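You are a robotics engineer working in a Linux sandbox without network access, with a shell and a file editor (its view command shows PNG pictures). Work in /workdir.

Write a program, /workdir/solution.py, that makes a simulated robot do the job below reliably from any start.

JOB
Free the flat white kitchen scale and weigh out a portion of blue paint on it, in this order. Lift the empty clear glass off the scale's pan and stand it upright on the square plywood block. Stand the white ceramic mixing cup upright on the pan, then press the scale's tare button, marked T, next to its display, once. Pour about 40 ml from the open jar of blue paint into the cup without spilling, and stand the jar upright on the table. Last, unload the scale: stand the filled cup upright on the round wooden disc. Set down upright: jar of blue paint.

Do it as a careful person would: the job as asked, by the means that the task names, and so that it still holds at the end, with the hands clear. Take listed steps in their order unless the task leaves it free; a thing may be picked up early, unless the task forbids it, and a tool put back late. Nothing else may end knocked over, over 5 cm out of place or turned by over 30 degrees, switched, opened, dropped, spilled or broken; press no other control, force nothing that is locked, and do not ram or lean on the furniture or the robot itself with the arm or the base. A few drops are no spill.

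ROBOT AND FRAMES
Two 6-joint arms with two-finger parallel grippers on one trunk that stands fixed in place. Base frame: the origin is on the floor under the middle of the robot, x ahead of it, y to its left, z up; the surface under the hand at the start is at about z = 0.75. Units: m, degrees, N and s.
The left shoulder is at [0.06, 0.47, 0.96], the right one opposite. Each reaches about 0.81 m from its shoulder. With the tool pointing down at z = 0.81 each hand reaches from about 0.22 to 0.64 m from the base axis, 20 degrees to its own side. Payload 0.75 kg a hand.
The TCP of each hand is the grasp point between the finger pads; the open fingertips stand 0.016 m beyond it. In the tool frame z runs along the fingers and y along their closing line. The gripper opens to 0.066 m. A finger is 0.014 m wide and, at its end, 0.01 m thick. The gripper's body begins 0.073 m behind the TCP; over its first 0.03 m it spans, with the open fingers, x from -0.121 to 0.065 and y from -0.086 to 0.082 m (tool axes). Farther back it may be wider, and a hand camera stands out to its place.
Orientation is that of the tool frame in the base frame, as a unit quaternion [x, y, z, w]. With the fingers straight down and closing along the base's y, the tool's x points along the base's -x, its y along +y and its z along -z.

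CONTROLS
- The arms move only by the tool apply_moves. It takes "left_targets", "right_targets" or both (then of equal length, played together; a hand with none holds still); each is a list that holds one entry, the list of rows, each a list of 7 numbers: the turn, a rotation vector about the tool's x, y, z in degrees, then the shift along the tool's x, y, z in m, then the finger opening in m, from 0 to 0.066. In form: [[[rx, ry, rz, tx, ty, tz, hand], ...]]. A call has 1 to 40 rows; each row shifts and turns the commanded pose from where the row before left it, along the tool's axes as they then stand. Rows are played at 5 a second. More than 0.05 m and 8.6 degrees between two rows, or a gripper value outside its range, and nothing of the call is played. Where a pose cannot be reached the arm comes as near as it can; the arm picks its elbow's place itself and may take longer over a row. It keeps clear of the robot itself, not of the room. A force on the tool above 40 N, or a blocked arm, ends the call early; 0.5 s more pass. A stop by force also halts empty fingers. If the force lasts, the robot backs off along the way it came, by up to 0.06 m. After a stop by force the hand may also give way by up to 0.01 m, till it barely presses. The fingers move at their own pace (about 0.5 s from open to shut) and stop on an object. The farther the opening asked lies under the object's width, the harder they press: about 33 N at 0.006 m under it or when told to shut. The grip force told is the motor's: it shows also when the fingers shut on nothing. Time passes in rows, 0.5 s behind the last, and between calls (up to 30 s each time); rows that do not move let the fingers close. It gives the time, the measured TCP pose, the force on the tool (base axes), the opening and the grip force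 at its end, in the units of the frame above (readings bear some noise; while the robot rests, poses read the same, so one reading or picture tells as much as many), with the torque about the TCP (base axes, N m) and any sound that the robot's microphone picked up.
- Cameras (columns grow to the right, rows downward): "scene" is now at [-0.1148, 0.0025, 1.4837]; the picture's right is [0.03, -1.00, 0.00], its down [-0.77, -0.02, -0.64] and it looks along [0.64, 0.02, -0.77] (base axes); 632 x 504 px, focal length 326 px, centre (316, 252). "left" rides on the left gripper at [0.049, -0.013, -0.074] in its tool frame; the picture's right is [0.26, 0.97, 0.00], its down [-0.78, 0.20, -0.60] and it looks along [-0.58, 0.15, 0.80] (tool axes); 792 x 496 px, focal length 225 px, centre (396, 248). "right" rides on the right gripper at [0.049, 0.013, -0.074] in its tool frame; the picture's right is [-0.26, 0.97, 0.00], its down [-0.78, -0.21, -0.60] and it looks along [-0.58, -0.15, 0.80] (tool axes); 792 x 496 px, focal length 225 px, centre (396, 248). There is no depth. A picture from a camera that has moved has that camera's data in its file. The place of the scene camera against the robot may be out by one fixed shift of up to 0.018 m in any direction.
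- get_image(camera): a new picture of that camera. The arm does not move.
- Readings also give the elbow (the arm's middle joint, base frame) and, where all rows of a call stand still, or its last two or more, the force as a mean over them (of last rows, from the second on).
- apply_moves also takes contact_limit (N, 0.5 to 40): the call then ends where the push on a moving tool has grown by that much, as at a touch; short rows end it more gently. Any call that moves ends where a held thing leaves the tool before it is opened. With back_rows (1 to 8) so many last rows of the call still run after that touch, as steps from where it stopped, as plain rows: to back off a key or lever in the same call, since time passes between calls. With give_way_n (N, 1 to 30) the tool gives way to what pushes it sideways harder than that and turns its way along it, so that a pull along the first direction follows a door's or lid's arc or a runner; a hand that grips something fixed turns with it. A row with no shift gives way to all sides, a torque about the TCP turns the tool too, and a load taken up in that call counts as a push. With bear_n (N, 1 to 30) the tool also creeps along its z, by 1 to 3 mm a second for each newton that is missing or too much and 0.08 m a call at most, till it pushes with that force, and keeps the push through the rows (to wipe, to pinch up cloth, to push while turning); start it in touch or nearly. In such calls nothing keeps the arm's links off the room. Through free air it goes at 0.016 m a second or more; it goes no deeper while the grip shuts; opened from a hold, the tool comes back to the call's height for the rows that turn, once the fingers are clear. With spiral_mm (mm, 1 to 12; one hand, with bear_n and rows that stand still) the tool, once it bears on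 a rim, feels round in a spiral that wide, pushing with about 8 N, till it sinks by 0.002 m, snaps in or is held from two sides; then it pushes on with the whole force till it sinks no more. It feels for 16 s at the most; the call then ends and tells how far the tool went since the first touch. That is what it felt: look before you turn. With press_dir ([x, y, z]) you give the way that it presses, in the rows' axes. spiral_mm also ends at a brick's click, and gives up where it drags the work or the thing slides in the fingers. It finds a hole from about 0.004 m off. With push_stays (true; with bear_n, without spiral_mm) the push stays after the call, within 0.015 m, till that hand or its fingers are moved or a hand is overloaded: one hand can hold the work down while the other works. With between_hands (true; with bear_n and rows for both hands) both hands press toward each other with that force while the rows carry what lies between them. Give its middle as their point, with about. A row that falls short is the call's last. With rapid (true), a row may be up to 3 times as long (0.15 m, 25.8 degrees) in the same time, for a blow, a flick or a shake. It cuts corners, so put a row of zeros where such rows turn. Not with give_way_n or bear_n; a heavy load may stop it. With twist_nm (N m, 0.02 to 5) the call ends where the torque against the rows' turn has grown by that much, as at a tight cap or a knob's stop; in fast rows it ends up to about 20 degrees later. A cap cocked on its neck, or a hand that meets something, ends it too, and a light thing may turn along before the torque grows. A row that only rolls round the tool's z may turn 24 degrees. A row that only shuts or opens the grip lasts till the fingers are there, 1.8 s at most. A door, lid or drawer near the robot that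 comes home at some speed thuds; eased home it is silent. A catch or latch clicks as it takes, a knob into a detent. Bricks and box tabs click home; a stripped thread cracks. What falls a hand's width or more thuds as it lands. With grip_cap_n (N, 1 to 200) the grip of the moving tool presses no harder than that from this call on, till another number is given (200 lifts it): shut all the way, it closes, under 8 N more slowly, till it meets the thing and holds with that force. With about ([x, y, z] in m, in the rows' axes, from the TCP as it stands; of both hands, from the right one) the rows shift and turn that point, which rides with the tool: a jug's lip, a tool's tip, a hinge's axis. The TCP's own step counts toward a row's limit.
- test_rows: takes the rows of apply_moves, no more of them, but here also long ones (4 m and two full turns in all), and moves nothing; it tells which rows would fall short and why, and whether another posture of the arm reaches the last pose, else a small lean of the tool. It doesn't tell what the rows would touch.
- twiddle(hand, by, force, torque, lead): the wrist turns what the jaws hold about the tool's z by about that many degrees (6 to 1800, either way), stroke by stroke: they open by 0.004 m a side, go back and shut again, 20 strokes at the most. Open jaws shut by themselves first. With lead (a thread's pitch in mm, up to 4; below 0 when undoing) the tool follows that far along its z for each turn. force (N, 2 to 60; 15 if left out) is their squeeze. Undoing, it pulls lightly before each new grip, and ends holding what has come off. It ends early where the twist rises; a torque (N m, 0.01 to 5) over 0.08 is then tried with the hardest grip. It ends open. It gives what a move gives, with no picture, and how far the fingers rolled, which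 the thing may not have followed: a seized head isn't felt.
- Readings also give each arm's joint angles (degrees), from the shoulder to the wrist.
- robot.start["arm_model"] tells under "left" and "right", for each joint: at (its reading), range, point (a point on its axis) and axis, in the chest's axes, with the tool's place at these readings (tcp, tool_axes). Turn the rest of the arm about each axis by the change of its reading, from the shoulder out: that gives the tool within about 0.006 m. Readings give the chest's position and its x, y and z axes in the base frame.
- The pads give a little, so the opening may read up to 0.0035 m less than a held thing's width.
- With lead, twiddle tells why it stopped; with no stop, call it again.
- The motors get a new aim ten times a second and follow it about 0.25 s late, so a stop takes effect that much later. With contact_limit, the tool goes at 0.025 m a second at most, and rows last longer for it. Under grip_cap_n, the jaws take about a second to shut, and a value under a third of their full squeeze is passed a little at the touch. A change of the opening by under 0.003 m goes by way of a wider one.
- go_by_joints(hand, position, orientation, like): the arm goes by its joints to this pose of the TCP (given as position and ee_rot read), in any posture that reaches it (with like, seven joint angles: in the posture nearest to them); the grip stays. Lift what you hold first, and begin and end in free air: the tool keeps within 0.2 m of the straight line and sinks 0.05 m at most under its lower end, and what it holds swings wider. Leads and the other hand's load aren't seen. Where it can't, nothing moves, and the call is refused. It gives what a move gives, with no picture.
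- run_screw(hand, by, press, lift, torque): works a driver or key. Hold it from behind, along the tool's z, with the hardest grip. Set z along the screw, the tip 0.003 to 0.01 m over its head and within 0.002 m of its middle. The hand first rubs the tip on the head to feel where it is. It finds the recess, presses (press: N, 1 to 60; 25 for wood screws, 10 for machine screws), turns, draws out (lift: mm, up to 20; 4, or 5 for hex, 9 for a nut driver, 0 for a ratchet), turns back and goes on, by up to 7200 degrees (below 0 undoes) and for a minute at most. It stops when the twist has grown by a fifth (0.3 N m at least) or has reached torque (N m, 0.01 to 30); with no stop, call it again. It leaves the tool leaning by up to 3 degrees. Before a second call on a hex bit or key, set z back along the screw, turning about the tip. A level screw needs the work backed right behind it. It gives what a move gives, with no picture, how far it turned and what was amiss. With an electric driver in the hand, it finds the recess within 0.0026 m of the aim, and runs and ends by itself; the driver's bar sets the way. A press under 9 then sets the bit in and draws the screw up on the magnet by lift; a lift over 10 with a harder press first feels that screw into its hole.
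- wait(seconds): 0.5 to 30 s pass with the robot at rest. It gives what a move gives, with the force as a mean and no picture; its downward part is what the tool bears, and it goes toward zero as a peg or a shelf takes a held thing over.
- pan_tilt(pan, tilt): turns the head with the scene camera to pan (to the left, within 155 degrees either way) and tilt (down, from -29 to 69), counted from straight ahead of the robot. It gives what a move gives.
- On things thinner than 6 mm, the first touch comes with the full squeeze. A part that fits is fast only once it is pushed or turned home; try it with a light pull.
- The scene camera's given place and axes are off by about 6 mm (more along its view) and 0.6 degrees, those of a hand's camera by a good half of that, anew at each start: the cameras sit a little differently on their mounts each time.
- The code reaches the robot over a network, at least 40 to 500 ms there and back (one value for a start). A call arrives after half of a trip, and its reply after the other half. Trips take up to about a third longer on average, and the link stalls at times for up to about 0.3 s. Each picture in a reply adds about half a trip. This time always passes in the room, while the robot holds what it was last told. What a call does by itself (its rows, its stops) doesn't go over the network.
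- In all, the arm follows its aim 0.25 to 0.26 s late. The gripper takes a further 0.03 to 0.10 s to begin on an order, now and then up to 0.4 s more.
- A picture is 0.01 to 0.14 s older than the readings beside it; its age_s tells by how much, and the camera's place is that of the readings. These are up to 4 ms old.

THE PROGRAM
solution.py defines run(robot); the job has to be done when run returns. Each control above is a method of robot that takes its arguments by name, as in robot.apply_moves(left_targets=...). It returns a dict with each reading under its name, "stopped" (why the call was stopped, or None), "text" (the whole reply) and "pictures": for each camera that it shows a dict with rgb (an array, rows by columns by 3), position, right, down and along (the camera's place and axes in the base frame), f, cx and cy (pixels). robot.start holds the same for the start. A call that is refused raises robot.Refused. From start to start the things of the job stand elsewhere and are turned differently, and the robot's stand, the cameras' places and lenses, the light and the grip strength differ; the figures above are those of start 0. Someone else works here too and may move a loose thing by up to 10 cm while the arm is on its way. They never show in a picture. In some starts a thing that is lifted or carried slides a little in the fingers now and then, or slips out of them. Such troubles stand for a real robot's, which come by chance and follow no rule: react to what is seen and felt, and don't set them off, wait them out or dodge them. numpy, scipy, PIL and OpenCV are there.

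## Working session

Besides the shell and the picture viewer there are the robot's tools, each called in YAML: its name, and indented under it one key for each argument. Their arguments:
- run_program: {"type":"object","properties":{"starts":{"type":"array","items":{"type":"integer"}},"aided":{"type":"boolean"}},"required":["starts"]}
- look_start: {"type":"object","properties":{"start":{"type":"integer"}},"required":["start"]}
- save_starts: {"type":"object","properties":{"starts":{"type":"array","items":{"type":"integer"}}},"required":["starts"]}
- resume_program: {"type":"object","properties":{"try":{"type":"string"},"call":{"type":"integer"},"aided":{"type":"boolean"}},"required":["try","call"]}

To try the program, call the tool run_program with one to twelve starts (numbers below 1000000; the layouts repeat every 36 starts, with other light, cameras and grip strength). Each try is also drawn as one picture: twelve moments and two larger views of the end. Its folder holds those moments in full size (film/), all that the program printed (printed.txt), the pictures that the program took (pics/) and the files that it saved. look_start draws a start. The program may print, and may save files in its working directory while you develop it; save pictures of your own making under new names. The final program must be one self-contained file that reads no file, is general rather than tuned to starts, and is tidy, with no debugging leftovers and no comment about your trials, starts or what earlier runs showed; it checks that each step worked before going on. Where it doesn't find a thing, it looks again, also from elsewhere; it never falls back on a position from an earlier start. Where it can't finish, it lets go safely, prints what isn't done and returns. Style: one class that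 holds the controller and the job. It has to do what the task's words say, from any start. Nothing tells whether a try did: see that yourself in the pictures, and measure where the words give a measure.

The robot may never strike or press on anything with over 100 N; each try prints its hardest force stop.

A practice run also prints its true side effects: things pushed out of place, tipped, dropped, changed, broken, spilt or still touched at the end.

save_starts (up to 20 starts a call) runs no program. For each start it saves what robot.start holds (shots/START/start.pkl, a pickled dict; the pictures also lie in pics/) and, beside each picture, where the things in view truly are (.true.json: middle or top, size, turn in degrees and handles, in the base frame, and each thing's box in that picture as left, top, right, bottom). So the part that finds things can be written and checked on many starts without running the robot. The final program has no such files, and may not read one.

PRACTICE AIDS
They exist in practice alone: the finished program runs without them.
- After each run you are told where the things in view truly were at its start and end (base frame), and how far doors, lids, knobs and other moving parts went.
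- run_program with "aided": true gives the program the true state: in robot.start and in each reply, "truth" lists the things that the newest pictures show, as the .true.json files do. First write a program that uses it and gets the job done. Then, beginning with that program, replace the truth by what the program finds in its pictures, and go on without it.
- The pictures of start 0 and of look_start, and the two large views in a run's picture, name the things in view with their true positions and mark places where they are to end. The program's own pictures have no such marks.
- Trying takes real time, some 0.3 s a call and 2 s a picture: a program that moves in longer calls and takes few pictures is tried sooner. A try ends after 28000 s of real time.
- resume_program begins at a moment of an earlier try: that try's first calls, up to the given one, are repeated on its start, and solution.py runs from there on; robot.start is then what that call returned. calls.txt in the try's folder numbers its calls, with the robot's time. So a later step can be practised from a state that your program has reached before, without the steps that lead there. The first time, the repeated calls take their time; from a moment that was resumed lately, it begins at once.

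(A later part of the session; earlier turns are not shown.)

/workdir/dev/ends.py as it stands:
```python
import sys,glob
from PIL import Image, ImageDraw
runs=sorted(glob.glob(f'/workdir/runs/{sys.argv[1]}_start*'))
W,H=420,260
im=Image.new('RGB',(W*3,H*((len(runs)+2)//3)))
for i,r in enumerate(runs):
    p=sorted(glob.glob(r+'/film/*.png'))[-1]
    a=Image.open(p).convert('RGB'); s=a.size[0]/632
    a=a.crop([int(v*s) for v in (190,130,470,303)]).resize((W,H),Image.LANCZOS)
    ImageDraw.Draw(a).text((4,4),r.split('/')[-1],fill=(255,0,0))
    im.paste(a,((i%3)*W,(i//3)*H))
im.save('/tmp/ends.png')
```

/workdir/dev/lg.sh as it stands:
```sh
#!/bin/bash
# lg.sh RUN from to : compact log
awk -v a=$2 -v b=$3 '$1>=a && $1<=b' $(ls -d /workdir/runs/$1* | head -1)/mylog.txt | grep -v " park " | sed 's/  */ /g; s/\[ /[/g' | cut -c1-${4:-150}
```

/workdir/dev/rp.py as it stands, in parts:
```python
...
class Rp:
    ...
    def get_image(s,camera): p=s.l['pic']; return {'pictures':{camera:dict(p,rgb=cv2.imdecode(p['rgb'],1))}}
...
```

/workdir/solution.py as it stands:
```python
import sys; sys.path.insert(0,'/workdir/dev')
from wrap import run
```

```bash
cd /workdir; grep -n "SLID\|set_down\|pick" runs/033_start415/mylog.txt | cut -c1-150; dev/lg.sh 033_start415 160 192 190
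```

```text
16: 11    46  pick glass ('left', 38, 1) -78.77568068432944
32: 26    74   set_down [ 308.7 -146.8  768. ] -80.14865334673846
49: 40    95  pick cup ('left', 0, 1) -23.16659661330154
68: 57   125   set_down [453.5 110.1 768. ] -18.438694813880254
115: 89   174   pick jar ('right', 0, 1) 39.92851417709764
133:105   214    set_down [280. -10. 750.] 88.4400348281762
148:117   232   pick jar ('left', 45, 1) -101.21893067356358
224:174   347    set_down [280.   -7.9 750. ] -101.27553865924219
247:191   378  pick cup ('left', 20, 1) -42.01759053196392
265:207   407   set_down [672.5 258.3 759. ] 4.945234041128533
160 314 look right scale[-0.1 0.2]e[1.1 -6.9] q [1.2 0.1 -0.1 -4.8 1. -1.2]
160 314 DISPLAY 37
161 316 mv l 2 [428.8 102.4 862.4] lag [-0.8 -1.6 -0.3] F [-19.2 14. -2.1] w 51.5 jar off [-2. 4.4 5.2] tilt 68 
162 316 look right scale[0. -0.]e[1.1 -6.9] q [1.2 0.1 -0.1 -4.8 1. -1.2]
162 316 DISPLAY 43
163 318 mv l 2 [429.4 102.6 862. ] lag [-0.4 -1.7 0.6] F [-12.8 8.3 -0.5] w 51.4 jar off [-1.6 4.3 5.5] tilt 68 
164 318 look right scale[0.1 0. ]e[1.2 -6.9] q [1.2 0.1 -0.1 -4.8 1. -1.2]
164 318 DISPLAY 47
165 320 mv l 2 [429.4 102.4 861.4] lag [0. -1.9 1.2] F [-14.7 10.1 -0.1] w 51.4 jar off [-1.7 4.5 5.8] tilt 69 
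166 320 look right scale[-0.1 0.1]e[1.1 -6.8] q [1.2 0.1 -0.1 -4.8 1. -1.2]
166 320 DISPLAY 49
167 324 mv l 7 [429.3 101.9 884.7] lag [1. 1.2 -17.6] F [17.2 -15.6 -2.2] w 51.4 jar off [-3.4 4.5 4.1] tilt 46 
168 326 mv l 7 [430.6 99. 899.4] lag [-0. 0.9 -16.7] F [14.3 -18.2 -2.4] w 51.4 jar off [-3.4 3.9 2. ] tilt 23 
169 328 mv l 7 [438.9 96.8 898.8] lag [2.2 -3.6 3.6] F [1. -1.9 2.7] w 51.4 jar off [-4.3 4. 0.6] tilt 1 
170 328 look right scale[0. -0.1]e[1.1 -7. ] cup[-0.1 -0.1]e[0.9 -8.5] q [1.2 0.1 -0.1 -4.8 1. -1.2]
170 328 DISPLAY 53
171 335 mv r 23 [304.4 -488.7 1022.5] lag [2.4 1.2 -4.3] F [12.6 -0.8 2.8] w 66.1 
172 335 look scene scale[0. -0.3]e[1.1 -7.3] block[1. -1.5]e[-1.5 -6.7] disc[-0.8 -0.2]e[7.1 -6.1] glass[-0.2 -0.2]e[-1.6 -7.4] q 
172 335 set_aside
172 335 put [280. -7.9 750. ] -101.27553865924219
173 345 mv l 40 [290.4 60.3 898.5] lag [4.7 0.1 2.2] F [-9.7 10.6 -0.1] w 51.4 jar off [0.1 9.7 0.1] tilt 0 
174 347 mv l 6 [285. 60. 896.8] lag [-0.7 -0.2 0.5] F [-9.8 9.1 0.7] w 51.4 jar off [0.6 9.8 -0.5] tilt 0 
174 347 set_down [280. -7.9 750. ] -101.27553865924219
175 347 feel_down left 2.0 0.008 0.0
176 350 mv l 11 [273.6 -4.3 818.9] lag [1.3 2.4 -0.7] F [-6.3 10.8 4.6] w 51.4 jar off [1.8 9.2 0.7] tilt 1 
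177 352 mv l 3 [272. -6.7 804.1] lag [2.1 0.8 -0.4] F [-7.3 11.4 4.5] w 51.4 jar off [2.1 9.5 0.7] tilt 1 
178 353 mv l 3 [271.9 -7.4 801.7] lag [2.4 -0.7 2.2] F [-4.3 7.1 5.6] w 51.4 jar off [2.1 9.1 0.2] tilt 1 
179 354 mv l 3 [271.7 -7.6 796.6] lag [2.2 -0.9 2.1] F [-2.4 4.3 5.4] w 51.4 jar off [1.2 9.3 0.4] tilt 1 
180 356 mv l 3 [271.2 -7.5 792.3] lag [2.1 -2. 2.8] F [-0.6 1.9 4.6] w 51.4 jar off [1.5 9.1 0.7] tilt 1 
181 357 mv l 3 [271.3 -7.7 790. ] lag [2.4 -3.3 3.5] F [0.3 -0.1 4.3] w 51.4 jar off [1.4 9.3 0.1] tilt 1 
182 359 mv l 3 [271. -7.1 788. ] lag [2.4 -3.9 4.5] F [2. -2.8 4.2] w 51.4 jar off [1.6 9.7 0.1] tilt 1 
183 360 mv l 3 [270.7 -6.3 785.6] lag [2.2 -3.9 5.1] F [1.7 -2.6 4.5] w 51.4 jar off [1.8 8.8 0.6] tilt 1 
184 361 mv l 3 [271. -6.8 785.4] lag [2.5 -4.4 7.9] F [-2. 1.6 8.2] w 51.4 jar off [1.5 9.3 0.8] tilt 1 
185 363 mv l 3 [271.1 -7.8 784.8] lag [2.6 -5.4 10.3] F [-3.9 5.3 11.5] w 51.4 jar off [1.3 9.3 0.5] tilt 0 
185 363 release
186 364 mv l 2 [269.7 -6. 777.6] lag [1.2 -3.6 3.1] F [-1.8 1.5 4.3] w 66.1 
187 367 mv l 8 [276. 10.8 826.1] lag [0.6 -1.4 -13. ] F [7.1 -11.9 -8.2] w 66.1 
188 369 mv l 8 [280.4 60.2 896.3] lag [-0.5 -2.6 -9.5] F [7.5 -11.9 -6.3] w 66.1 
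189 369 look left scale[-0.4 0.1]e[0.7 -7.2] block[-0.4 -0.1]e[-1.9 -6.7] jar[1.2 3.4]e[0.2 -6.4] glass[0.2 -0.5]e[-1.4 -7.9] q [0.6 0.1 -0.2 -3. -0.7 -0.5]
189 369 find jar
190 378 mv l 36 [287.5 554.1 1017.8] lag [1.7 -1.3 -5.2] F [10.4 1.6 1.2] w 66.1 
191 378 look scene scale[0.1 0. ]e[0.9 -7.1] block[0.3 -0.5]e[-1.6 -7.2] disc[0.1 -0. ]e[6.8 -6.1] jar[-0.1 0. ]e[0.1 -6.4] glass[-0.3 -0. ]e[-1.7 -7.9] cup[1.2 3.2]e[1.8 -5.6] q 
191 378 inspect jar
191 378 pick cup ('left', 20, 1) -42.01759053196392
192 385 mv l 22 [459. 136.2 931.7] lag [-0.5 3.2 0.6] F [-12.8 10.9 -0.9] w 35.9 
```

```bash
cd /workdir; sed -n 92,119p runs/029_start415/calls.txt; dev/lg.sh 033_start415 104 118 170; cat > dev/probe_drop.py <<'E'
def run(robot):
    r = robot.start
    print({k: r[k] for k in r if k.startswith("right_") and k[6:] in ("position","ft_force","width")})
    for cam in ("right", "scene"):
        p = robot.get_image(camera=cam)
        for t in p.get("truth", []):
            if "jar" in str(t): print(t)
E
cp dev/probe_drop.py solution.py
```

```text
92 192.5 s get_image
93 194.5 s apply_moves
94 196.1 s apply_moves
95 197.4 s apply_moves
96 198.8 s apply_moves
97 199.1 s get_image
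98 201.5 s apply_moves
99 201.8 s get_image
100 204.9 s apply_moves
101 205.2 s get_image
102 211.9 s apply_moves
103 212.2 s get_image
104 215.3 s apply_moves
105 216.7 s apply_moves
106 218.1 s apply_moves
107 219.5 s apply_moves
108 220.8 s apply_moves
109 222.2 s apply_moves
110 223.6 s apply_moves
111 225.0 s apply_moves
112 226.4 s apply_moves
113 228.6 s apply_moves
114 230.8 s apply_moves
115 231.1 s get_image
116 238.9 s apply_moves
117 246.1 s apply_moves
118 246.4 s get_image
119 249.7 s apply_moves
104 207 inspect cup
104 207 put [280. -10. 750.] 88.4400348281762
105 214 mv r 18 [274.8 36.8 901.8] lag [-0.2 -2.1 -20.4] F [3.7 5.5 -7.3] w 52.5 jar off [-2. 7. 0.8] tilt 1 
105 214 set_down [280. -10. 750.] 88.4400348281762
106 214 feel_down right 2.0 0.008 0.0
107 218 mv r 9 [276.5 -3.2 826.3] lag [-1.2 -2.8 -17. ] F [9.5 21.8 -6.7] w 52.5 jar off [-1.6 6.9 1.2] tilt 0 
108 219 mv r 3 [277.7 -6.2 806. ] lag [2.4 2.4 7.8] F [0.4 2. 4.8] w 52.1 jar off [-1.4 6.8 0.6] tilt 0 
109 220 mv r 3 [277.5 -6.5 800.5] lag [2.8 1.2 7.3] F [1.3 2.3 4.4] w 52.2 jar off [-1.1 6. 1.1] tilt 0 
110 222 mv r 3 [277. -7.1 792.9] lag [2.9 -0.4 4.7] F [-3.3 -8.2 3.5] w 52.2 jar off [-1.6 6.7 0.6] tilt 1 
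111 223 mv r 3 [276.6 -7.5 788.4] lag [2.8 -2.1 3.2] F [-6.3 -15.5 3.7] w 52.2 jar off [-2.1 6.1 1.1] tilt 1 
112 224 mv r 3 [276.8 -5. 788. ] lag [3.1 -1.1 5.8] F [-6. -15.6 6.6] w 52.2 jar off [-1.3 6.5 0.5] tilt 1 
113 226 mv r 3 [277.4 -3.7 787.8] lag [3.7 0.2 8.6] F [-3.7 -7.5 8.4] w 52.2 jar off [-1.8 6.1 0.8] tilt 0 
113 226 release
114 227 mv r 2 [276.7 -4. 784.9] lag [3. -0.1 5.7] F [-4. -9.5 5.7] w 66.1 
115 229 mv r 7 [276.1 -3.4 835.8] lag [-1.1 -6.3 -18.7] F [0.6 1.3 -8.9] w 66.1 
116 232 mv r 7 [277.4 38.6 910.6] lag [2.1 -0.7 5.9] F [-9.5 -23.1 -2.5] w 66.1 
117 232 look right scale[0.3 0.1]e[2.8 -6.7] jar[0. 0.7]e[1.9 -5.4] q [0.9 0. -0. -4.6 0.8 -1.6]
117 232 inspect cup
117 232 pick jar ('left', 45, 1) -101.21893067356358
118 240 mv r 29 [303.9 -486.1 1020.6] lag [1.4 1.4 -5.2] F [12.8 -0.1 4.1] w 66.1 
```

resume_program:
  try: "029_start415"
  call: 111
  aided: true

```text
start 415: the program ran to its end; ended at 222 s after 2 calls; force stops 0; side effects: blue jar is still touched; picture: runs/034_start415/film.png
truly, at the start (base frame, m): spare rinse glass middle [0.45, 0.118, 0.797], turned -90.0 degrees; plywood block middle [0.311, -0.138, 0.759], turned 125.0 degrees; mixing cup middle [0.366, 0.34, 0.776], turned -176.0 degrees; kitchen scale pan top [0.45, 0.118, 0.768], turned 0.0 degrees; jar of blue paint middle [0.45, -0.134, 0.781], turned -69.0 degrees; white table top [0.669, -0.462, 0.75], turned -90.0 degrees; wooden disc middle [0.667, 0.265, 0.754], turned -35.0 degrees; kitchen scale middle [0.45, 0.1, 0.759], turned 0.0 degrees; black turntable middle [0.736, -0.182, 0.813], turned to -0.0 degrees (shut 0.0, open 360.0)
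truly, at the end (base frame, m): spare rinse glass middle [0.313, -0.145, 0.797], turned -163.0 degrees; plywood block middle [0.311, -0.138, 0.759], turned 125.0 degrees; mixing cup middle [0.451, 0.119, 0.794], turned -172.0 degrees; kitchen scale pan top [0.45, 0.118, 0.768], turned 0.0 degrees; kitchen scale tare button middle [0.505, 0.014, 0.769], slid to -0.0 (shut 0.0, open 0.002); jar of blue paint middle [0.28, -0.004, 0.781], turned -20.0 degrees; white table top [0.669, -0.462, 0.75], turned -90.0 degrees; wooden disc middle [0.667, 0.265, 0.754], turned -35.0 degrees; kitchen scale middle [0.45, 0.1, 0.759], turned 0.0 degrees
truly, parts that move: black turntable turns from 0 (shut) to 360 (open) degrees: -0 at the start, -0 to -0 on the way, -0 at the end; kitchen scale tare button slides from 0 (shut) to 2 (open) mm: -0 at the start, -0 to -0 on the way, -0 at the end
{'right_position': [0.2789, -0.0039, 0.7901], 'right_ft_force': [0.7, 0.2, 11.0], 'right_width': 0.0523}
{'name': 'jar of blue paint', 'centre': [0.28, -0.004, 0.781], 'size': [0.055, 0.055, 0.062], 'yaw': -20.0, 'tilt': 0, 'foot_top_z': [0.75, 0.812]}
{'name': 'jar of blue paint', 'centre': [0.28, -0.004, 0.781], 'size': [0.055, 0.055, 0.062], 'yaw': -20.0, 'tilt': 0, 'foot_top_z': [0.75, 0.812]}
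```

```bash
cd /workdir; cp job.py solution.py; cmp solution.py dev/job_028.py && echo "solution = job_028"; ls runs | tail -6
```

```text
solution = job_028
029_start423
030_start415
031_start415
032_start415
033_start415
034_start415
```

run_program:
  starts: [424,425,426,427,428,429,430,431,432,433,434,435]

```text
start 424: the program ran to its end; ended at 331 s after 188 calls; force stops 0; side effects: none; picture: runs/035_start424/film.png
truly, at the start (base frame, m): spare rinse glass middle [0.35, 0.118, 0.797], turned -90.0 degrees; plywood block middle [0.329, -0.22, 0.759], turned -140.0 degrees; mixing cup middle [0.264, 0.362, 0.776], turned 16.0 degrees; kitchen scale pan top [0.35, 0.118, 0.768], turned 0.0 degrees; kitchen scale tare button middle [0.405, 0.014, 0.769], slid to -0.0 (shut 0.0, open 0.002); jar of blue paint middle [0.428, -0.077, 0.781], turned -74.0 degrees; white table top [0.569, -0.462, 0.75], turned -90.0 degrees; wooden disc middle [0.428, 0.378, 0.754], turned 53.0 degrees; kitchen scale middle [0.35, 0.1, 0.759], turned 0.0 degrees; black turntable middle [0.636, -0.182, 0.813], turned to -0.0 degrees (shut 0.0, open 360.0); rinse glass middle [0.585, -0.374, 0.779], turned -105.0 degrees
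truly, at the end (base frame, m): spare rinse glass middle [0.329, -0.224, 0.797], turned -66.0 degrees; plywood block middle [0.33, -0.219, 0.759], turned -140.0 degrees; mixing cup middle [0.431, 0.376, 0.785], turned 32.0 degrees; kitchen scale pan top [0.35, 0.118, 0.768], turned 0.0 degrees; jar of blue paint middle [0.429, -0.076, 0.781], turned -72.0 degrees; white table top [0.569, -0.462, 0.75], turned -90.0 degrees; wooden disc middle [0.429, 0.378, 0.754], turned 53.0 degrees; rinse glass middle [0.585, -0.374, 0.779], turned -105.0 degrees
truly, parts that move: kitchen scale tare button slides from 0 (shut) to 2 (open) mm: -0 at the start, -0 to 2 on the way, -0 at the end; black turntable turns from 0 (shut) to 360 (open) degrees: -0 at the start, -0 to -0 on the way, -0 at the end
Done, with 53 g of paint in the cup.

start 425: the program ran to its end; ended at 361 s after 187 calls; force stops 0; side effects: none; picture: runs/035_start425/film.png
truly, at the start (base frame, m): spare rinse glass middle [0.45, 0.218, 0.797], turned -90.0 degrees; plywood block middle [0.281, -0.08, 0.759], turned 16.0 degrees; mixing cup middle [0.311, 0.419, 0.776], turned -42.0 degrees; kitchen scale pan top [0.45, 0.218, 0.768], turned 0.0 degrees; kitchen scale tare button middle [0.505, 0.114, 0.769], slid to -0.0 (shut 0.0, open 0.002); jar of blue paint middle [0.439, -0.095, 0.781], turned -132.0 degrees; white table top [0.669, -0.362, 0.75], turned -90.0 degrees; wooden disc middle [0.692, 0.383, 0.754], turned -2.0 degrees; kitchen scale middle [0.45, 0.2, 0.759], turned 0.0 degrees
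truly, at the end (base frame, m): spare rinse glass middle [0.281, -0.085, 0.797], turned -150.0 degrees; plywood block middle [0.281, -0.081, 0.759], turned 16.0 degrees; mixing cup middle [0.699, 0.389, 0.785], turned -16.0 degrees; kitchen scale pan top [0.45, 0.218, 0.768], turned 0.0 degrees; jar of blue paint middle [0.442, -0.099, 0.781], turned -132.0 degrees; white table top [0.669, -0.362, 0.75], turned -90.0 degrees; wooden disc middle [0.694, 0.383, 0.754], turned -2.0 degrees
truly, parts that move: kitchen scale tare button slides from 0 (shut) to 2 (open) mm: -0 at the start, -0 to 2 on the way, -0 at the end; black turntable turns from 0 (shut) to 360 (open) degrees: -0 at the start, -0 to -0 on the way, -0 at the end
Done, with 53 g of paint in the cup.

start 426: the program ran to its end; ended at 399 s after 219 calls; force stops 0; side effects: none; picture: runs/035_start426/film.png
truly, at the start (base frame, m): spare rinse glass middle [0.4, 0.218, 0.797], turned -90.0 degrees; plywood block middle [0.457, -0.195, 0.759], turned 171.0 degrees; mixing cup middle [0.298, 0.408, 0.776], turned -7.0 degrees; kitchen scale pan top [0.4, 0.218, 0.768], turned 0.0 degrees; kitchen scale tare button middle [0.455, 0.114, 0.769], slid to -0.0 (shut 0.0, open 0.002); jar of blue paint middle [0.3, 0.013, 0.781], turned -117.0 degrees; white table top [0.619, -0.362, 0.75], turned -90.0 degrees; wooden disc middle [0.64, 0.394, 0.754], turned 40.0 degrees; kitchen scale middle [0.4, 0.2, 0.759], turned 0.0 degrees
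truly, at the end (base frame, m): spare rinse glass middle [0.46, -0.194, 0.797], turned -144.0 degrees; plywood block middle [0.457, -0.195, 0.759], turned 171.0 degrees; mixing cup middle [0.647, 0.397, 0.785], turned 5.0 degrees; kitchen scale pan top [0.4, 0.218, 0.768], turned 0.0 degrees; jar of blue paint middle [0.302, 0.014, 0.781], turned -117.0 degrees; white table top [0.619, -0.362, 0.75], turned -90.0 degrees; wooden disc middle [0.642, 0.393, 0.754], turned 40.0 degrees
truly, parts that move: kitchen scale tare button slides from 0 (shut) to 2 (open) mm: -0 at the start, -0 to 2 on the way, -0 at the end; black turntable turns from 0 (shut) to 360 (open) degrees: -0 at the start, -0 to -0 on the way, -0 at the end
Done, with 52 g of paint in the cup.

start 427: the program ran to its end; ended at 327 s after 190 calls; force stops 0; side effects: none; picture: runs/035_start427/film.png
truly, at the start (base frame, m): spare rinse glass middle [0.45, 0.218, 0.797], turned -90.0 degrees; plywood block middle [0.25, -0.114, 0.759], turned 94.0 degrees; mixing cup middle [0.355, 0.376, 0.776], turned 24.0 degrees; kitchen scale pan top [0.45, 0.218, 0.768], turned 0.0 degrees; kitchen scale tare button middle [0.505, 0.114, 0.769], slid to -0.0 (shut 0.0, open 0.002); jar of blue paint middle [0.517, -0.069, 0.781], turned -25.0 degrees; white table top [0.669, -0.362, 0.75], turned -90.0 degrees; wooden disc middle [0.625, 0.357, 0.754], turned 162.0 degrees; kitchen scale middle [0.45, 0.2, 0.759], turned 0.0 degrees; black turntable middle [0.736, -0.082, 0.813], turned to -0.0 degrees (shut 0.0, open 360.0)
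truly, at the end (base frame, m): spare rinse glass middle [0.255, -0.116, 0.797], turned -130.0 degrees; plywood block middle [0.25, -0.114, 0.759], turned 94.0 degrees; mixing cup middle [0.634, 0.354, 0.785], turned 22.0 degrees; kitchen scale pan top [0.45, 0.218, 0.768], turned 0.0 degrees; jar of blue paint middle [0.524, -0.067, 0.781], turned -23.0 degrees; white table top [0.669, -0.362, 0.75], turned -90.0 degrees; wooden disc middle [0.626, 0.357, 0.754], turned 162.0 degrees
truly, parts that move: kitchen scale tare button slides from 0 (shut) to 2 (open) mm: -0 at the start, -0 to 2 on the way, -0 at the end; black turntable turns from 0 (shut) to 360 (open) degrees: -0 at the start, -0 to -0 on the way, -0 at the end
Done, with 52 g of paint in the cup.

start 428: the program ran to its end; ended at 343 s after 194 calls; force stops 0; side effects: none; picture: runs/035_start428/film.png
truly, at the start (base frame, m): spare rinse glass middle [0.45, 0.218, 0.797], turned -90.0 degrees; plywood block middle [0.292, -0.106, 0.759], turned -54.0 degrees; mixing cup middle [0.401, 0.409, 0.776], turned -138.0 degrees; kitchen scale pan top [0.45, 0.218, 0.768], turned 0.0 degrees; kitchen scale tare button middle [0.505, 0.114, 0.769], slid to -0.0 (shut 0.0, open 0.002); jar of blue paint middle [0.495, -0.019, 0.781], turned 101.0 degrees; white table top [0.669, -0.362, 0.75], turned -90.0 degrees; wooden disc middle [0.697, 0.292, 0.754], turned -106.0 degrees; kitchen scale middle [0.45, 0.2, 0.759], turned 0.0 degrees
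truly, at the end (base frame, m): spare rinse glass middle [0.296, -0.108, 0.797], turned -136.0 degrees; plywood block middle [0.293, -0.108, 0.759], turned -54.0 degrees; mixing cup middle [0.704, 0.286, 0.785], turned -175.0 degrees; kitchen scale pan top [0.45, 0.218, 0.768], turned 0.0 degrees; jar of blue paint middle [0.497, -0.019, 0.781], turned 103.0 degrees; white table top [0.669, -0.362, 0.75], turned -90.0 degrees; wooden disc middle [0.7, 0.292, 0.754], turned -107.0 degrees
truly, parts that move: kitchen scale tare button slides from 0 (shut) to 2 (open) mm: -0 at the start, -0 to 2 on the way, -0 at the end; black turntable turns from 0 (shut) to 360 (open) degrees: -0 at the start, -0 to -0 on the way, -0 at the end
Done, with 54 g of paint in the cup.

start 429: the program ran to its end; ended at 424 s after 221 calls; force stops 0; side effects: none; picture: runs/035_start429/film.png
truly, at the start (base frame, m): spare rinse glass middle [0.45, 0.118, 0.797], turned -90.0 degrees; plywood block middle [0.273, -0.157, 0.759], turned 19.0 degrees; mixing cup middle [0.352, 0.334, 0.776], turned -10.0 degrees; kitchen scale pan top [0.45, 0.118, 0.768], turned 0.0 degrees; kitchen scale tare button middle [0.505, 0.014, 0.769], slid to -0.0 (shut 0.0, open 0.002); jar of blue paint middle [0.491, -0.12, 0.781], turned 96.0 degrees; white table top [0.669, -0.462, 0.75], turned -90.0 degrees; wooden disc middle [0.608, 0.301, 0.754], turned 17.0 degrees; kitchen scale middle [0.45, 0.1, 0.759], turned 0.0 degrees
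truly, at the end (base frame, m): spare rinse glass middle [0.274, -0.161, 0.797], turned -104.0 degrees; plywood block middle [0.273, -0.158, 0.759], turned 19.0 degrees; mixing cup middle [0.609, 0.297, 0.785], turned 7.0 degrees; kitchen scale pan top [0.45, 0.118, 0.768], turned 0.0 degrees; jar of blue paint middle [0.367, -0.07, 0.781], turned 114.0 degrees; white table top [0.669, -0.462, 0.75], turned -90.0 degrees; wooden disc middle [0.609, 0.301, 0.754], turned 16.0 degrees
truly, parts that move: kitchen scale tare button slides from 0 (shut) to 2 (open) mm: -0 at the start, -0 to 2 on the way, -0 at the end; black turntable turns from 0 (shut) to 360 (open) degrees: -0 at the start, -0 to -0 on the way, -0 at the end
Done, with 53 g of paint in the cup.

start 430: the program ran to its end; ended at 418 s after 222 calls; force stops 0; side effects: none; picture: runs/035_start430/film.png
truly, at the start (base frame, m): spare rinse glass middle [0.4, 0.168, 0.797], turned -90.0 degrees; plywood block middle [0.391, -0.201, 0.759], turned 11.0 degrees; mixing cup middle [0.355, 0.363, 0.776], turned 50.0 degrees; kitchen scale pan top [0.4, 0.168, 0.768], turned 0.0 degrees; jar of blue paint middle [0.453, -0.078, 0.781], turned -29.0 degrees; white table top [0.619, -0.412, 0.75], turned -90.0 degrees; wooden disc middle [0.609, 0.369, 0.754], turned 87.0 degrees; kitchen scale middle [0.4, 0.15, 0.759], turned 0.0 degrees
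truly, at the end (base frame, m): spare rinse glass middle [0.392, -0.202, 0.797], turned -132.0 degrees; plywood block middle [0.392, -0.2, 0.759], turned 11.0 degrees; mixing cup middle [0.611, 0.367, 0.785], turned 62.0 degrees; kitchen scale pan top [0.4, 0.168, 0.768], turned 0.0 degrees; jar of blue paint middle [0.455, -0.077, 0.781], turned -29.0 degrees; white table top [0.619, -0.412, 0.75], turned -90.0 degrees; wooden disc middle [0.612, 0.369, 0.754], turned 86.0 degrees
truly, parts that move: black turntable turns from 0 (shut) to 360 (open) degrees: -0 at the start, -0 to -0 on the way, -0 at the end; kitchen scale tare button slides from 0 (shut) to 2 (open) mm: -0 at the start, -0 to 2 on the way, -0 at the end
Done, with 54 g of paint in the cup.

start 431: the program ran to its end; ended at 321 s after 185 calls; force stops 0; side effects: none; picture: runs/035_start431/film.png
truly, at the start (base frame, m): spare rinse glass middle [0.45, 0.218, 0.797], turned -90.0 degrees; plywood block middle [0.366, -0.103, 0.759], turned 101.0 degrees; mixing cup middle [0.271, 0.393, 0.776], turned -127.0 degrees; kitchen scale pan top [0.45, 0.218, 0.768], turned 0.0 degrees; jar of blue paint middle [0.524, 0.006, 0.781], turned -63.0 degrees; white table top [0.669, -0.362, 0.75], turned -90.0 degrees; wooden disc middle [0.705, 0.396, 0.754], turned -9.0 degrees; kitchen scale middle [0.45, 0.2, 0.759], turned 0.0 degrees; black turntable middle [0.736, -0.082, 0.813], turned to -0.0 degrees (shut 0.0, open 360.0)
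truly, at the end (base frame, m): spare rinse glass middle [0.37, -0.105, 0.797], turned -156.0 degrees; plywood block middle [0.366, -0.103, 0.759], turned 101.0 degrees; mixing cup middle [0.708, 0.393, 0.785], turned -170.0 degrees; kitchen scale pan top [0.45, 0.218, 0.768], turned 0.0 degrees; jar of blue paint middle [0.527, 0.008, 0.781], turned -64.0 degrees; white table top [0.669, -0.362, 0.75], turned -90.0 degrees; wooden disc middle [0.707, 0.396, 0.754], turned -9.0 degrees
truly, parts that move: black turntable turns from 0 (shut) to 360 (open) degrees: -0 at the start, -0 to -0 on the way, -0 at the end; kitchen scale tare button slides from 0 (shut) to 2 (open) mm: -0 at the start, -0 to 2 on the way, -0 at the end
Done, with 54 g of paint in the cup.

start 432: the program ran to its end; ended at 343 s after 191 calls; force stops 0; side effects: none; picture: runs/035_start432/film.png
truly, at the start (base frame, m): spare rinse glass middle [0.45, 0.118, 0.797], turned -90.0 degrees; plywood block middle [0.265, -0.182, 0.759], turned 139.0 degrees; mixing cup middle [0.434, 0.35, 0.776], turned 161.0 degrees; kitchen scale pan top [0.45, 0.118, 0.768], turned 0.0 degrees; jar of blue paint middle [0.471, -0.114, 0.781], turned 171.0 degrees; white table top [0.669, -0.462, 0.75], turned -90.0 degrees; wooden disc middle [0.627, 0.179, 0.754], turned 122.0 degrees; kitchen scale middle [0.45, 0.1, 0.759], turned 0.0 degrees
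truly, at the end (base frame, m): spare rinse glass middle [0.269, -0.182, 0.797], turned -46.0 degrees; plywood block middle [0.266, -0.181, 0.759], turned 139.0 degrees; mixing cup middle [0.633, 0.181, 0.785], turned 174.0 degrees; kitchen scale pan top [0.45, 0.118, 0.768], turned 0.0 degrees; jar of blue paint middle [0.473, -0.117, 0.781], turned 172.0 degrees; white table top [0.669, -0.462, 0.75], turned -90.0 degrees; wooden disc middle [0.627, 0.179, 0.754], turned 122.0 degrees
truly, parts that move: black turntable turns from 0 (shut) to 360 (open) degrees: -0 at the start, -0 to -0 on the way, -0 at the end; kitchen scale tare button slides from 0 (shut) to 2 (open) mm: -0 at the start, -0 to 2 on the way, -0 at the end
Done, with 53 g of paint in the cup.

start 433: the program ran to its end; ended at 337 s after 188 calls; force stops 0; side effects: none; picture: runs/035_start433/film.png
truly, at the start (base frame, m): spare rinse glass middle [0.45, 0.218, 0.797], turned -90.0 degrees; plywood block middle [0.332, -0.144, 0.759], turned -93.0 degrees; mixing cup middle [0.406, 0.434, 0.776], turned 32.0 degrees; kitchen scale pan top [0.45, 0.218, 0.768], turned 0.0 degrees; kitchen scale tare button middle [0.505, 0.114, 0.769], slid to -0.0 (shut 0.0, open 0.002); jar of blue paint middle [0.484, 0.038, 0.781], turned 160.0 degrees; white table top [0.669, -0.362, 0.75], turned -90.0 degrees; wooden disc middle [0.629, 0.388, 0.754], turned 101.0 degrees; kitchen scale middle [0.45, 0.2, 0.759], turned 0.0 degrees; black turntable middle [0.736, -0.082, 0.813], turned to -0.0 degrees (shut 0.0, open 360.0)
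truly, at the end (base frame, m): spare rinse glass middle [0.333, -0.147, 0.797], turned -88.0 degrees; plywood block middle [0.333, -0.145, 0.759], turned -93.0 degrees; mixing cup middle [0.633, 0.384, 0.785], turned 18.0 degrees; kitchen scale pan top [0.45, 0.218, 0.768], turned 0.0 degrees; jar of blue paint middle [0.495, 0.022, 0.781], turned 171.0 degrees; white table top [0.669, -0.362, 0.75], turned -90.0 degrees; wooden disc middle [0.63, 0.388, 0.754], turned 101.0 degrees
truly, parts that move: kitchen scale tare button slides from 0 (shut) to 2 (open) mm: -0 at the start, -0 to 2 on the way, -0 at the end; black turntable turns from 0 (shut) to 360 (open) degrees: -0 at the start, -0 to -0 on the way, -0 at the end
Done, with 52 g of paint in the cup.

start 434: the program ran to its end; ended at 365 s after 184 calls; force stops 0; side effects: none; picture: runs/035_start434/film.png
truly, at the start (base frame, m): spare rinse glass middle [0.45, 0.218, 0.797], turned -90.0 degrees; plywood block middle [0.378, -0.09, 0.759], turned 169.0 degrees; mixing cup middle [0.423, 0.381, 0.776], turned -57.0 degrees; kitchen scale pan top [0.45, 0.218, 0.768], turned 0.0 degrees; kitchen scale tare button middle [0.505, 0.114, 0.769], slid to -0.0 (shut 0.0, open 0.002); jar of blue paint middle [0.53, -0.018, 0.781], turned -167.0 degrees; white table top [0.669, -0.362, 0.75], turned -90.0 degrees; wooden disc middle [0.673, 0.308, 0.754], turned 75.0 degrees; kitchen scale middle [0.45, 0.2, 0.759], turned 0.0 degrees
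truly, at the end (base frame, m): spare rinse glass middle [0.38, -0.09, 0.797], turned -70.0 degrees; plywood block middle [0.378, -0.091, 0.759], turned 169.0 degrees; mixing cup middle [0.678, 0.304, 0.785], turned -68.0 degrees; kitchen scale pan top [0.45, 0.218, 0.768], turned 0.0 degrees; jar of blue paint middle [0.528, -0.02, 0.781], turned -163.0 degrees; white table top [0.669, -0.362, 0.75], turned -90.0 degrees; wooden disc middle [0.678, 0.307, 0.754], turned 75.0 degrees
truly, parts that move: kitchen scale tare button slides from 0 (shut) to 2 (open) mm: -0 at the start, -0 to 2 on the way, -0 at the end; black turntable turns from 0 (shut) to 360 (open) degrees: -0 at the start, -0 to -0 on the way, -0 at the end
Done, with 51 g of paint in the cup.

start 435: the program ran to its end; ended at 402 s after 224 calls; force stops 0; side effects: none; picture: runs/035_start435/film.png
truly, at the start (base frame, m): spare rinse glass middle [0.45, 0.118, 0.797], turned -90.0 degrees; plywood block middle [0.441, -0.284, 0.759], turned -39.0 degrees; mixing cup middle [0.345, 0.337, 0.776], turned -70.0 degrees; kitchen scale pan top [0.45, 0.118, 0.768], turned 0.0 degrees; kitchen scale tare button middle [0.505, 0.014, 0.769], slid to -0.0 (shut 0.0, open 0.002); jar of blue paint middle [0.362, -0.105, 0.781], turned -92.0 degrees; white table top [0.669, -0.462, 0.75], turned -90.0 degrees; wooden disc middle [0.605, 0.235, 0.754], turned -88.0 degrees; kitchen scale middle [0.45, 0.1, 0.759], turned 0.0 degrees
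truly, at the end (base frame, m): spare rinse glass middle [0.445, -0.283, 0.797], turned -149.0 degrees; plywood block middle [0.441, -0.284, 0.759], turned -39.0 degrees; mixing cup middle [0.613, 0.235, 0.785], turned -35.0 degrees; kitchen scale pan top [0.45, 0.118, 0.768], turned 0.0 degrees; jar of blue paint middle [0.365, -0.106, 0.781], turned -92.0 degrees; white table top [0.669, -0.462, 0.75], turned -90.0 degrees; wooden disc middle [0.607, 0.234, 0.754], turned -88.0 degrees
truly, parts that move: kitchen scale tare button slides from 0 (shut) to 2 (open) mm: -0 at the start, -0 to 2 on the way, -0 at the end; black turntable turns from 0 (shut) to 360 (open) degrees: -0 at the start, -0 to -0 on the way, -0 at the end
Done, with 52 g of paint in the cup.
```

```bash
cd /workdir; python3 dev/ends.py 035
```

```text
(no output)
```

View /tmp/ends.png

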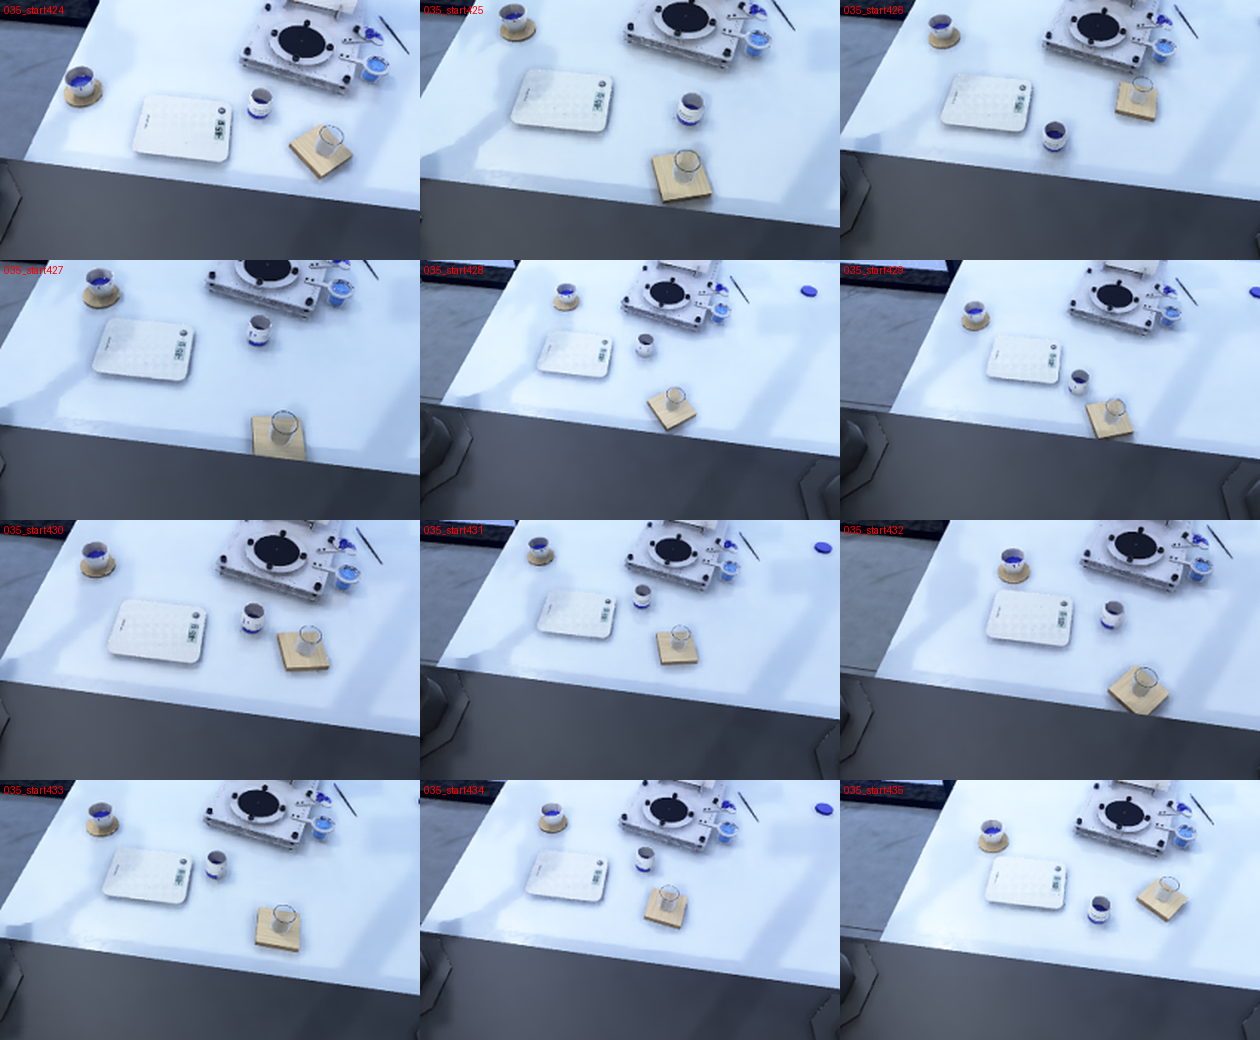

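```bash
cd /workdir; cmp solution.py runs/035_start435/solution.py && cmp solution.py runs/028_start400/solution.py && echo "same program in all three batches"; grep -n "open(\|pickle\|truth\|imwrite\|sys\.\|/workdir" solution.py; grep -n "^import\|^from\|^class\|^def " solution.py; for f in runs/028_*/printed.txt runs/029_*/printed.txt runs/035_*/printed.txt; do grep -v "^Done" $f | sed "s|^|$(basename $(dirname $f)): |" | cut -c1-150; done; cat runs/028_*/printed.txt runs/029_*/printed.txt runs/035_*/printed.txt | grep "^Done" | sort | uniq -c
```

```text
same program in all three batches
2:from collections import Counter
3:from itertools import product
4:from types import SimpleNamespace
6:import cv2
7:import numpy as np
8:from scipy.ndimage import gaussian_filter, grey_closing, map_coordinates, maximum_filter
9:from scipy.spatial.distance import cdist
10:from scipy.spatial.transform import Rotation
75:def turn(axis, degrees):
84:def from_vector(degrees):
88:def to_vector(matrix):
92:def attitude(heading, lean, slope=0.0):
97:def ring(count):
102:def rectangle(half_x, half_y, count):
109:def grid(xs, ys, step, z=TABLE):
113:def project(camera, points):
118:def sample(image, pixels, order=1, outside=0.0):
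122:class PaintWeigher:
1185:def run(robot):
028_start406: Trouble (stand the glass on the block): the right hand was stopped (stopped in row 3 (right hand): the force on the tool passed its limi
028_start411: Trouble (stand the cup on the disc): the left hand was stopped (stopped in row 8 (left hand): the held thing left the tool; the commande
029_start412: The cup has slid in the fingers and is taken anew.
029_start413: The jar has slid in the fingers and is taken anew.
029_start413: Trouble (pour the paint): the left hand was stopped (stopped in row 10 (left hand): the held thing left the tool; the commanded pose is 
029_start415: Trouble (pour the paint): the left hand was stopped (stopped in row 10 (left hand): the held thing left the tool; the commanded pose is 
029_start420: Trouble (pour the paint): the left hand was stopped (stopped in row 9 (left hand): the held thing left the tool; the commanded pose is n
029_start420: The cup has slid in the fingers and is taken anew.
      3 Done, with 51 g of paint in the cup.
     13 Done, with 52 g of paint in the cup.
     11 Done, with 53 g of paint in the cup.
      9 Done, with 54 g of paint in the cup.
```

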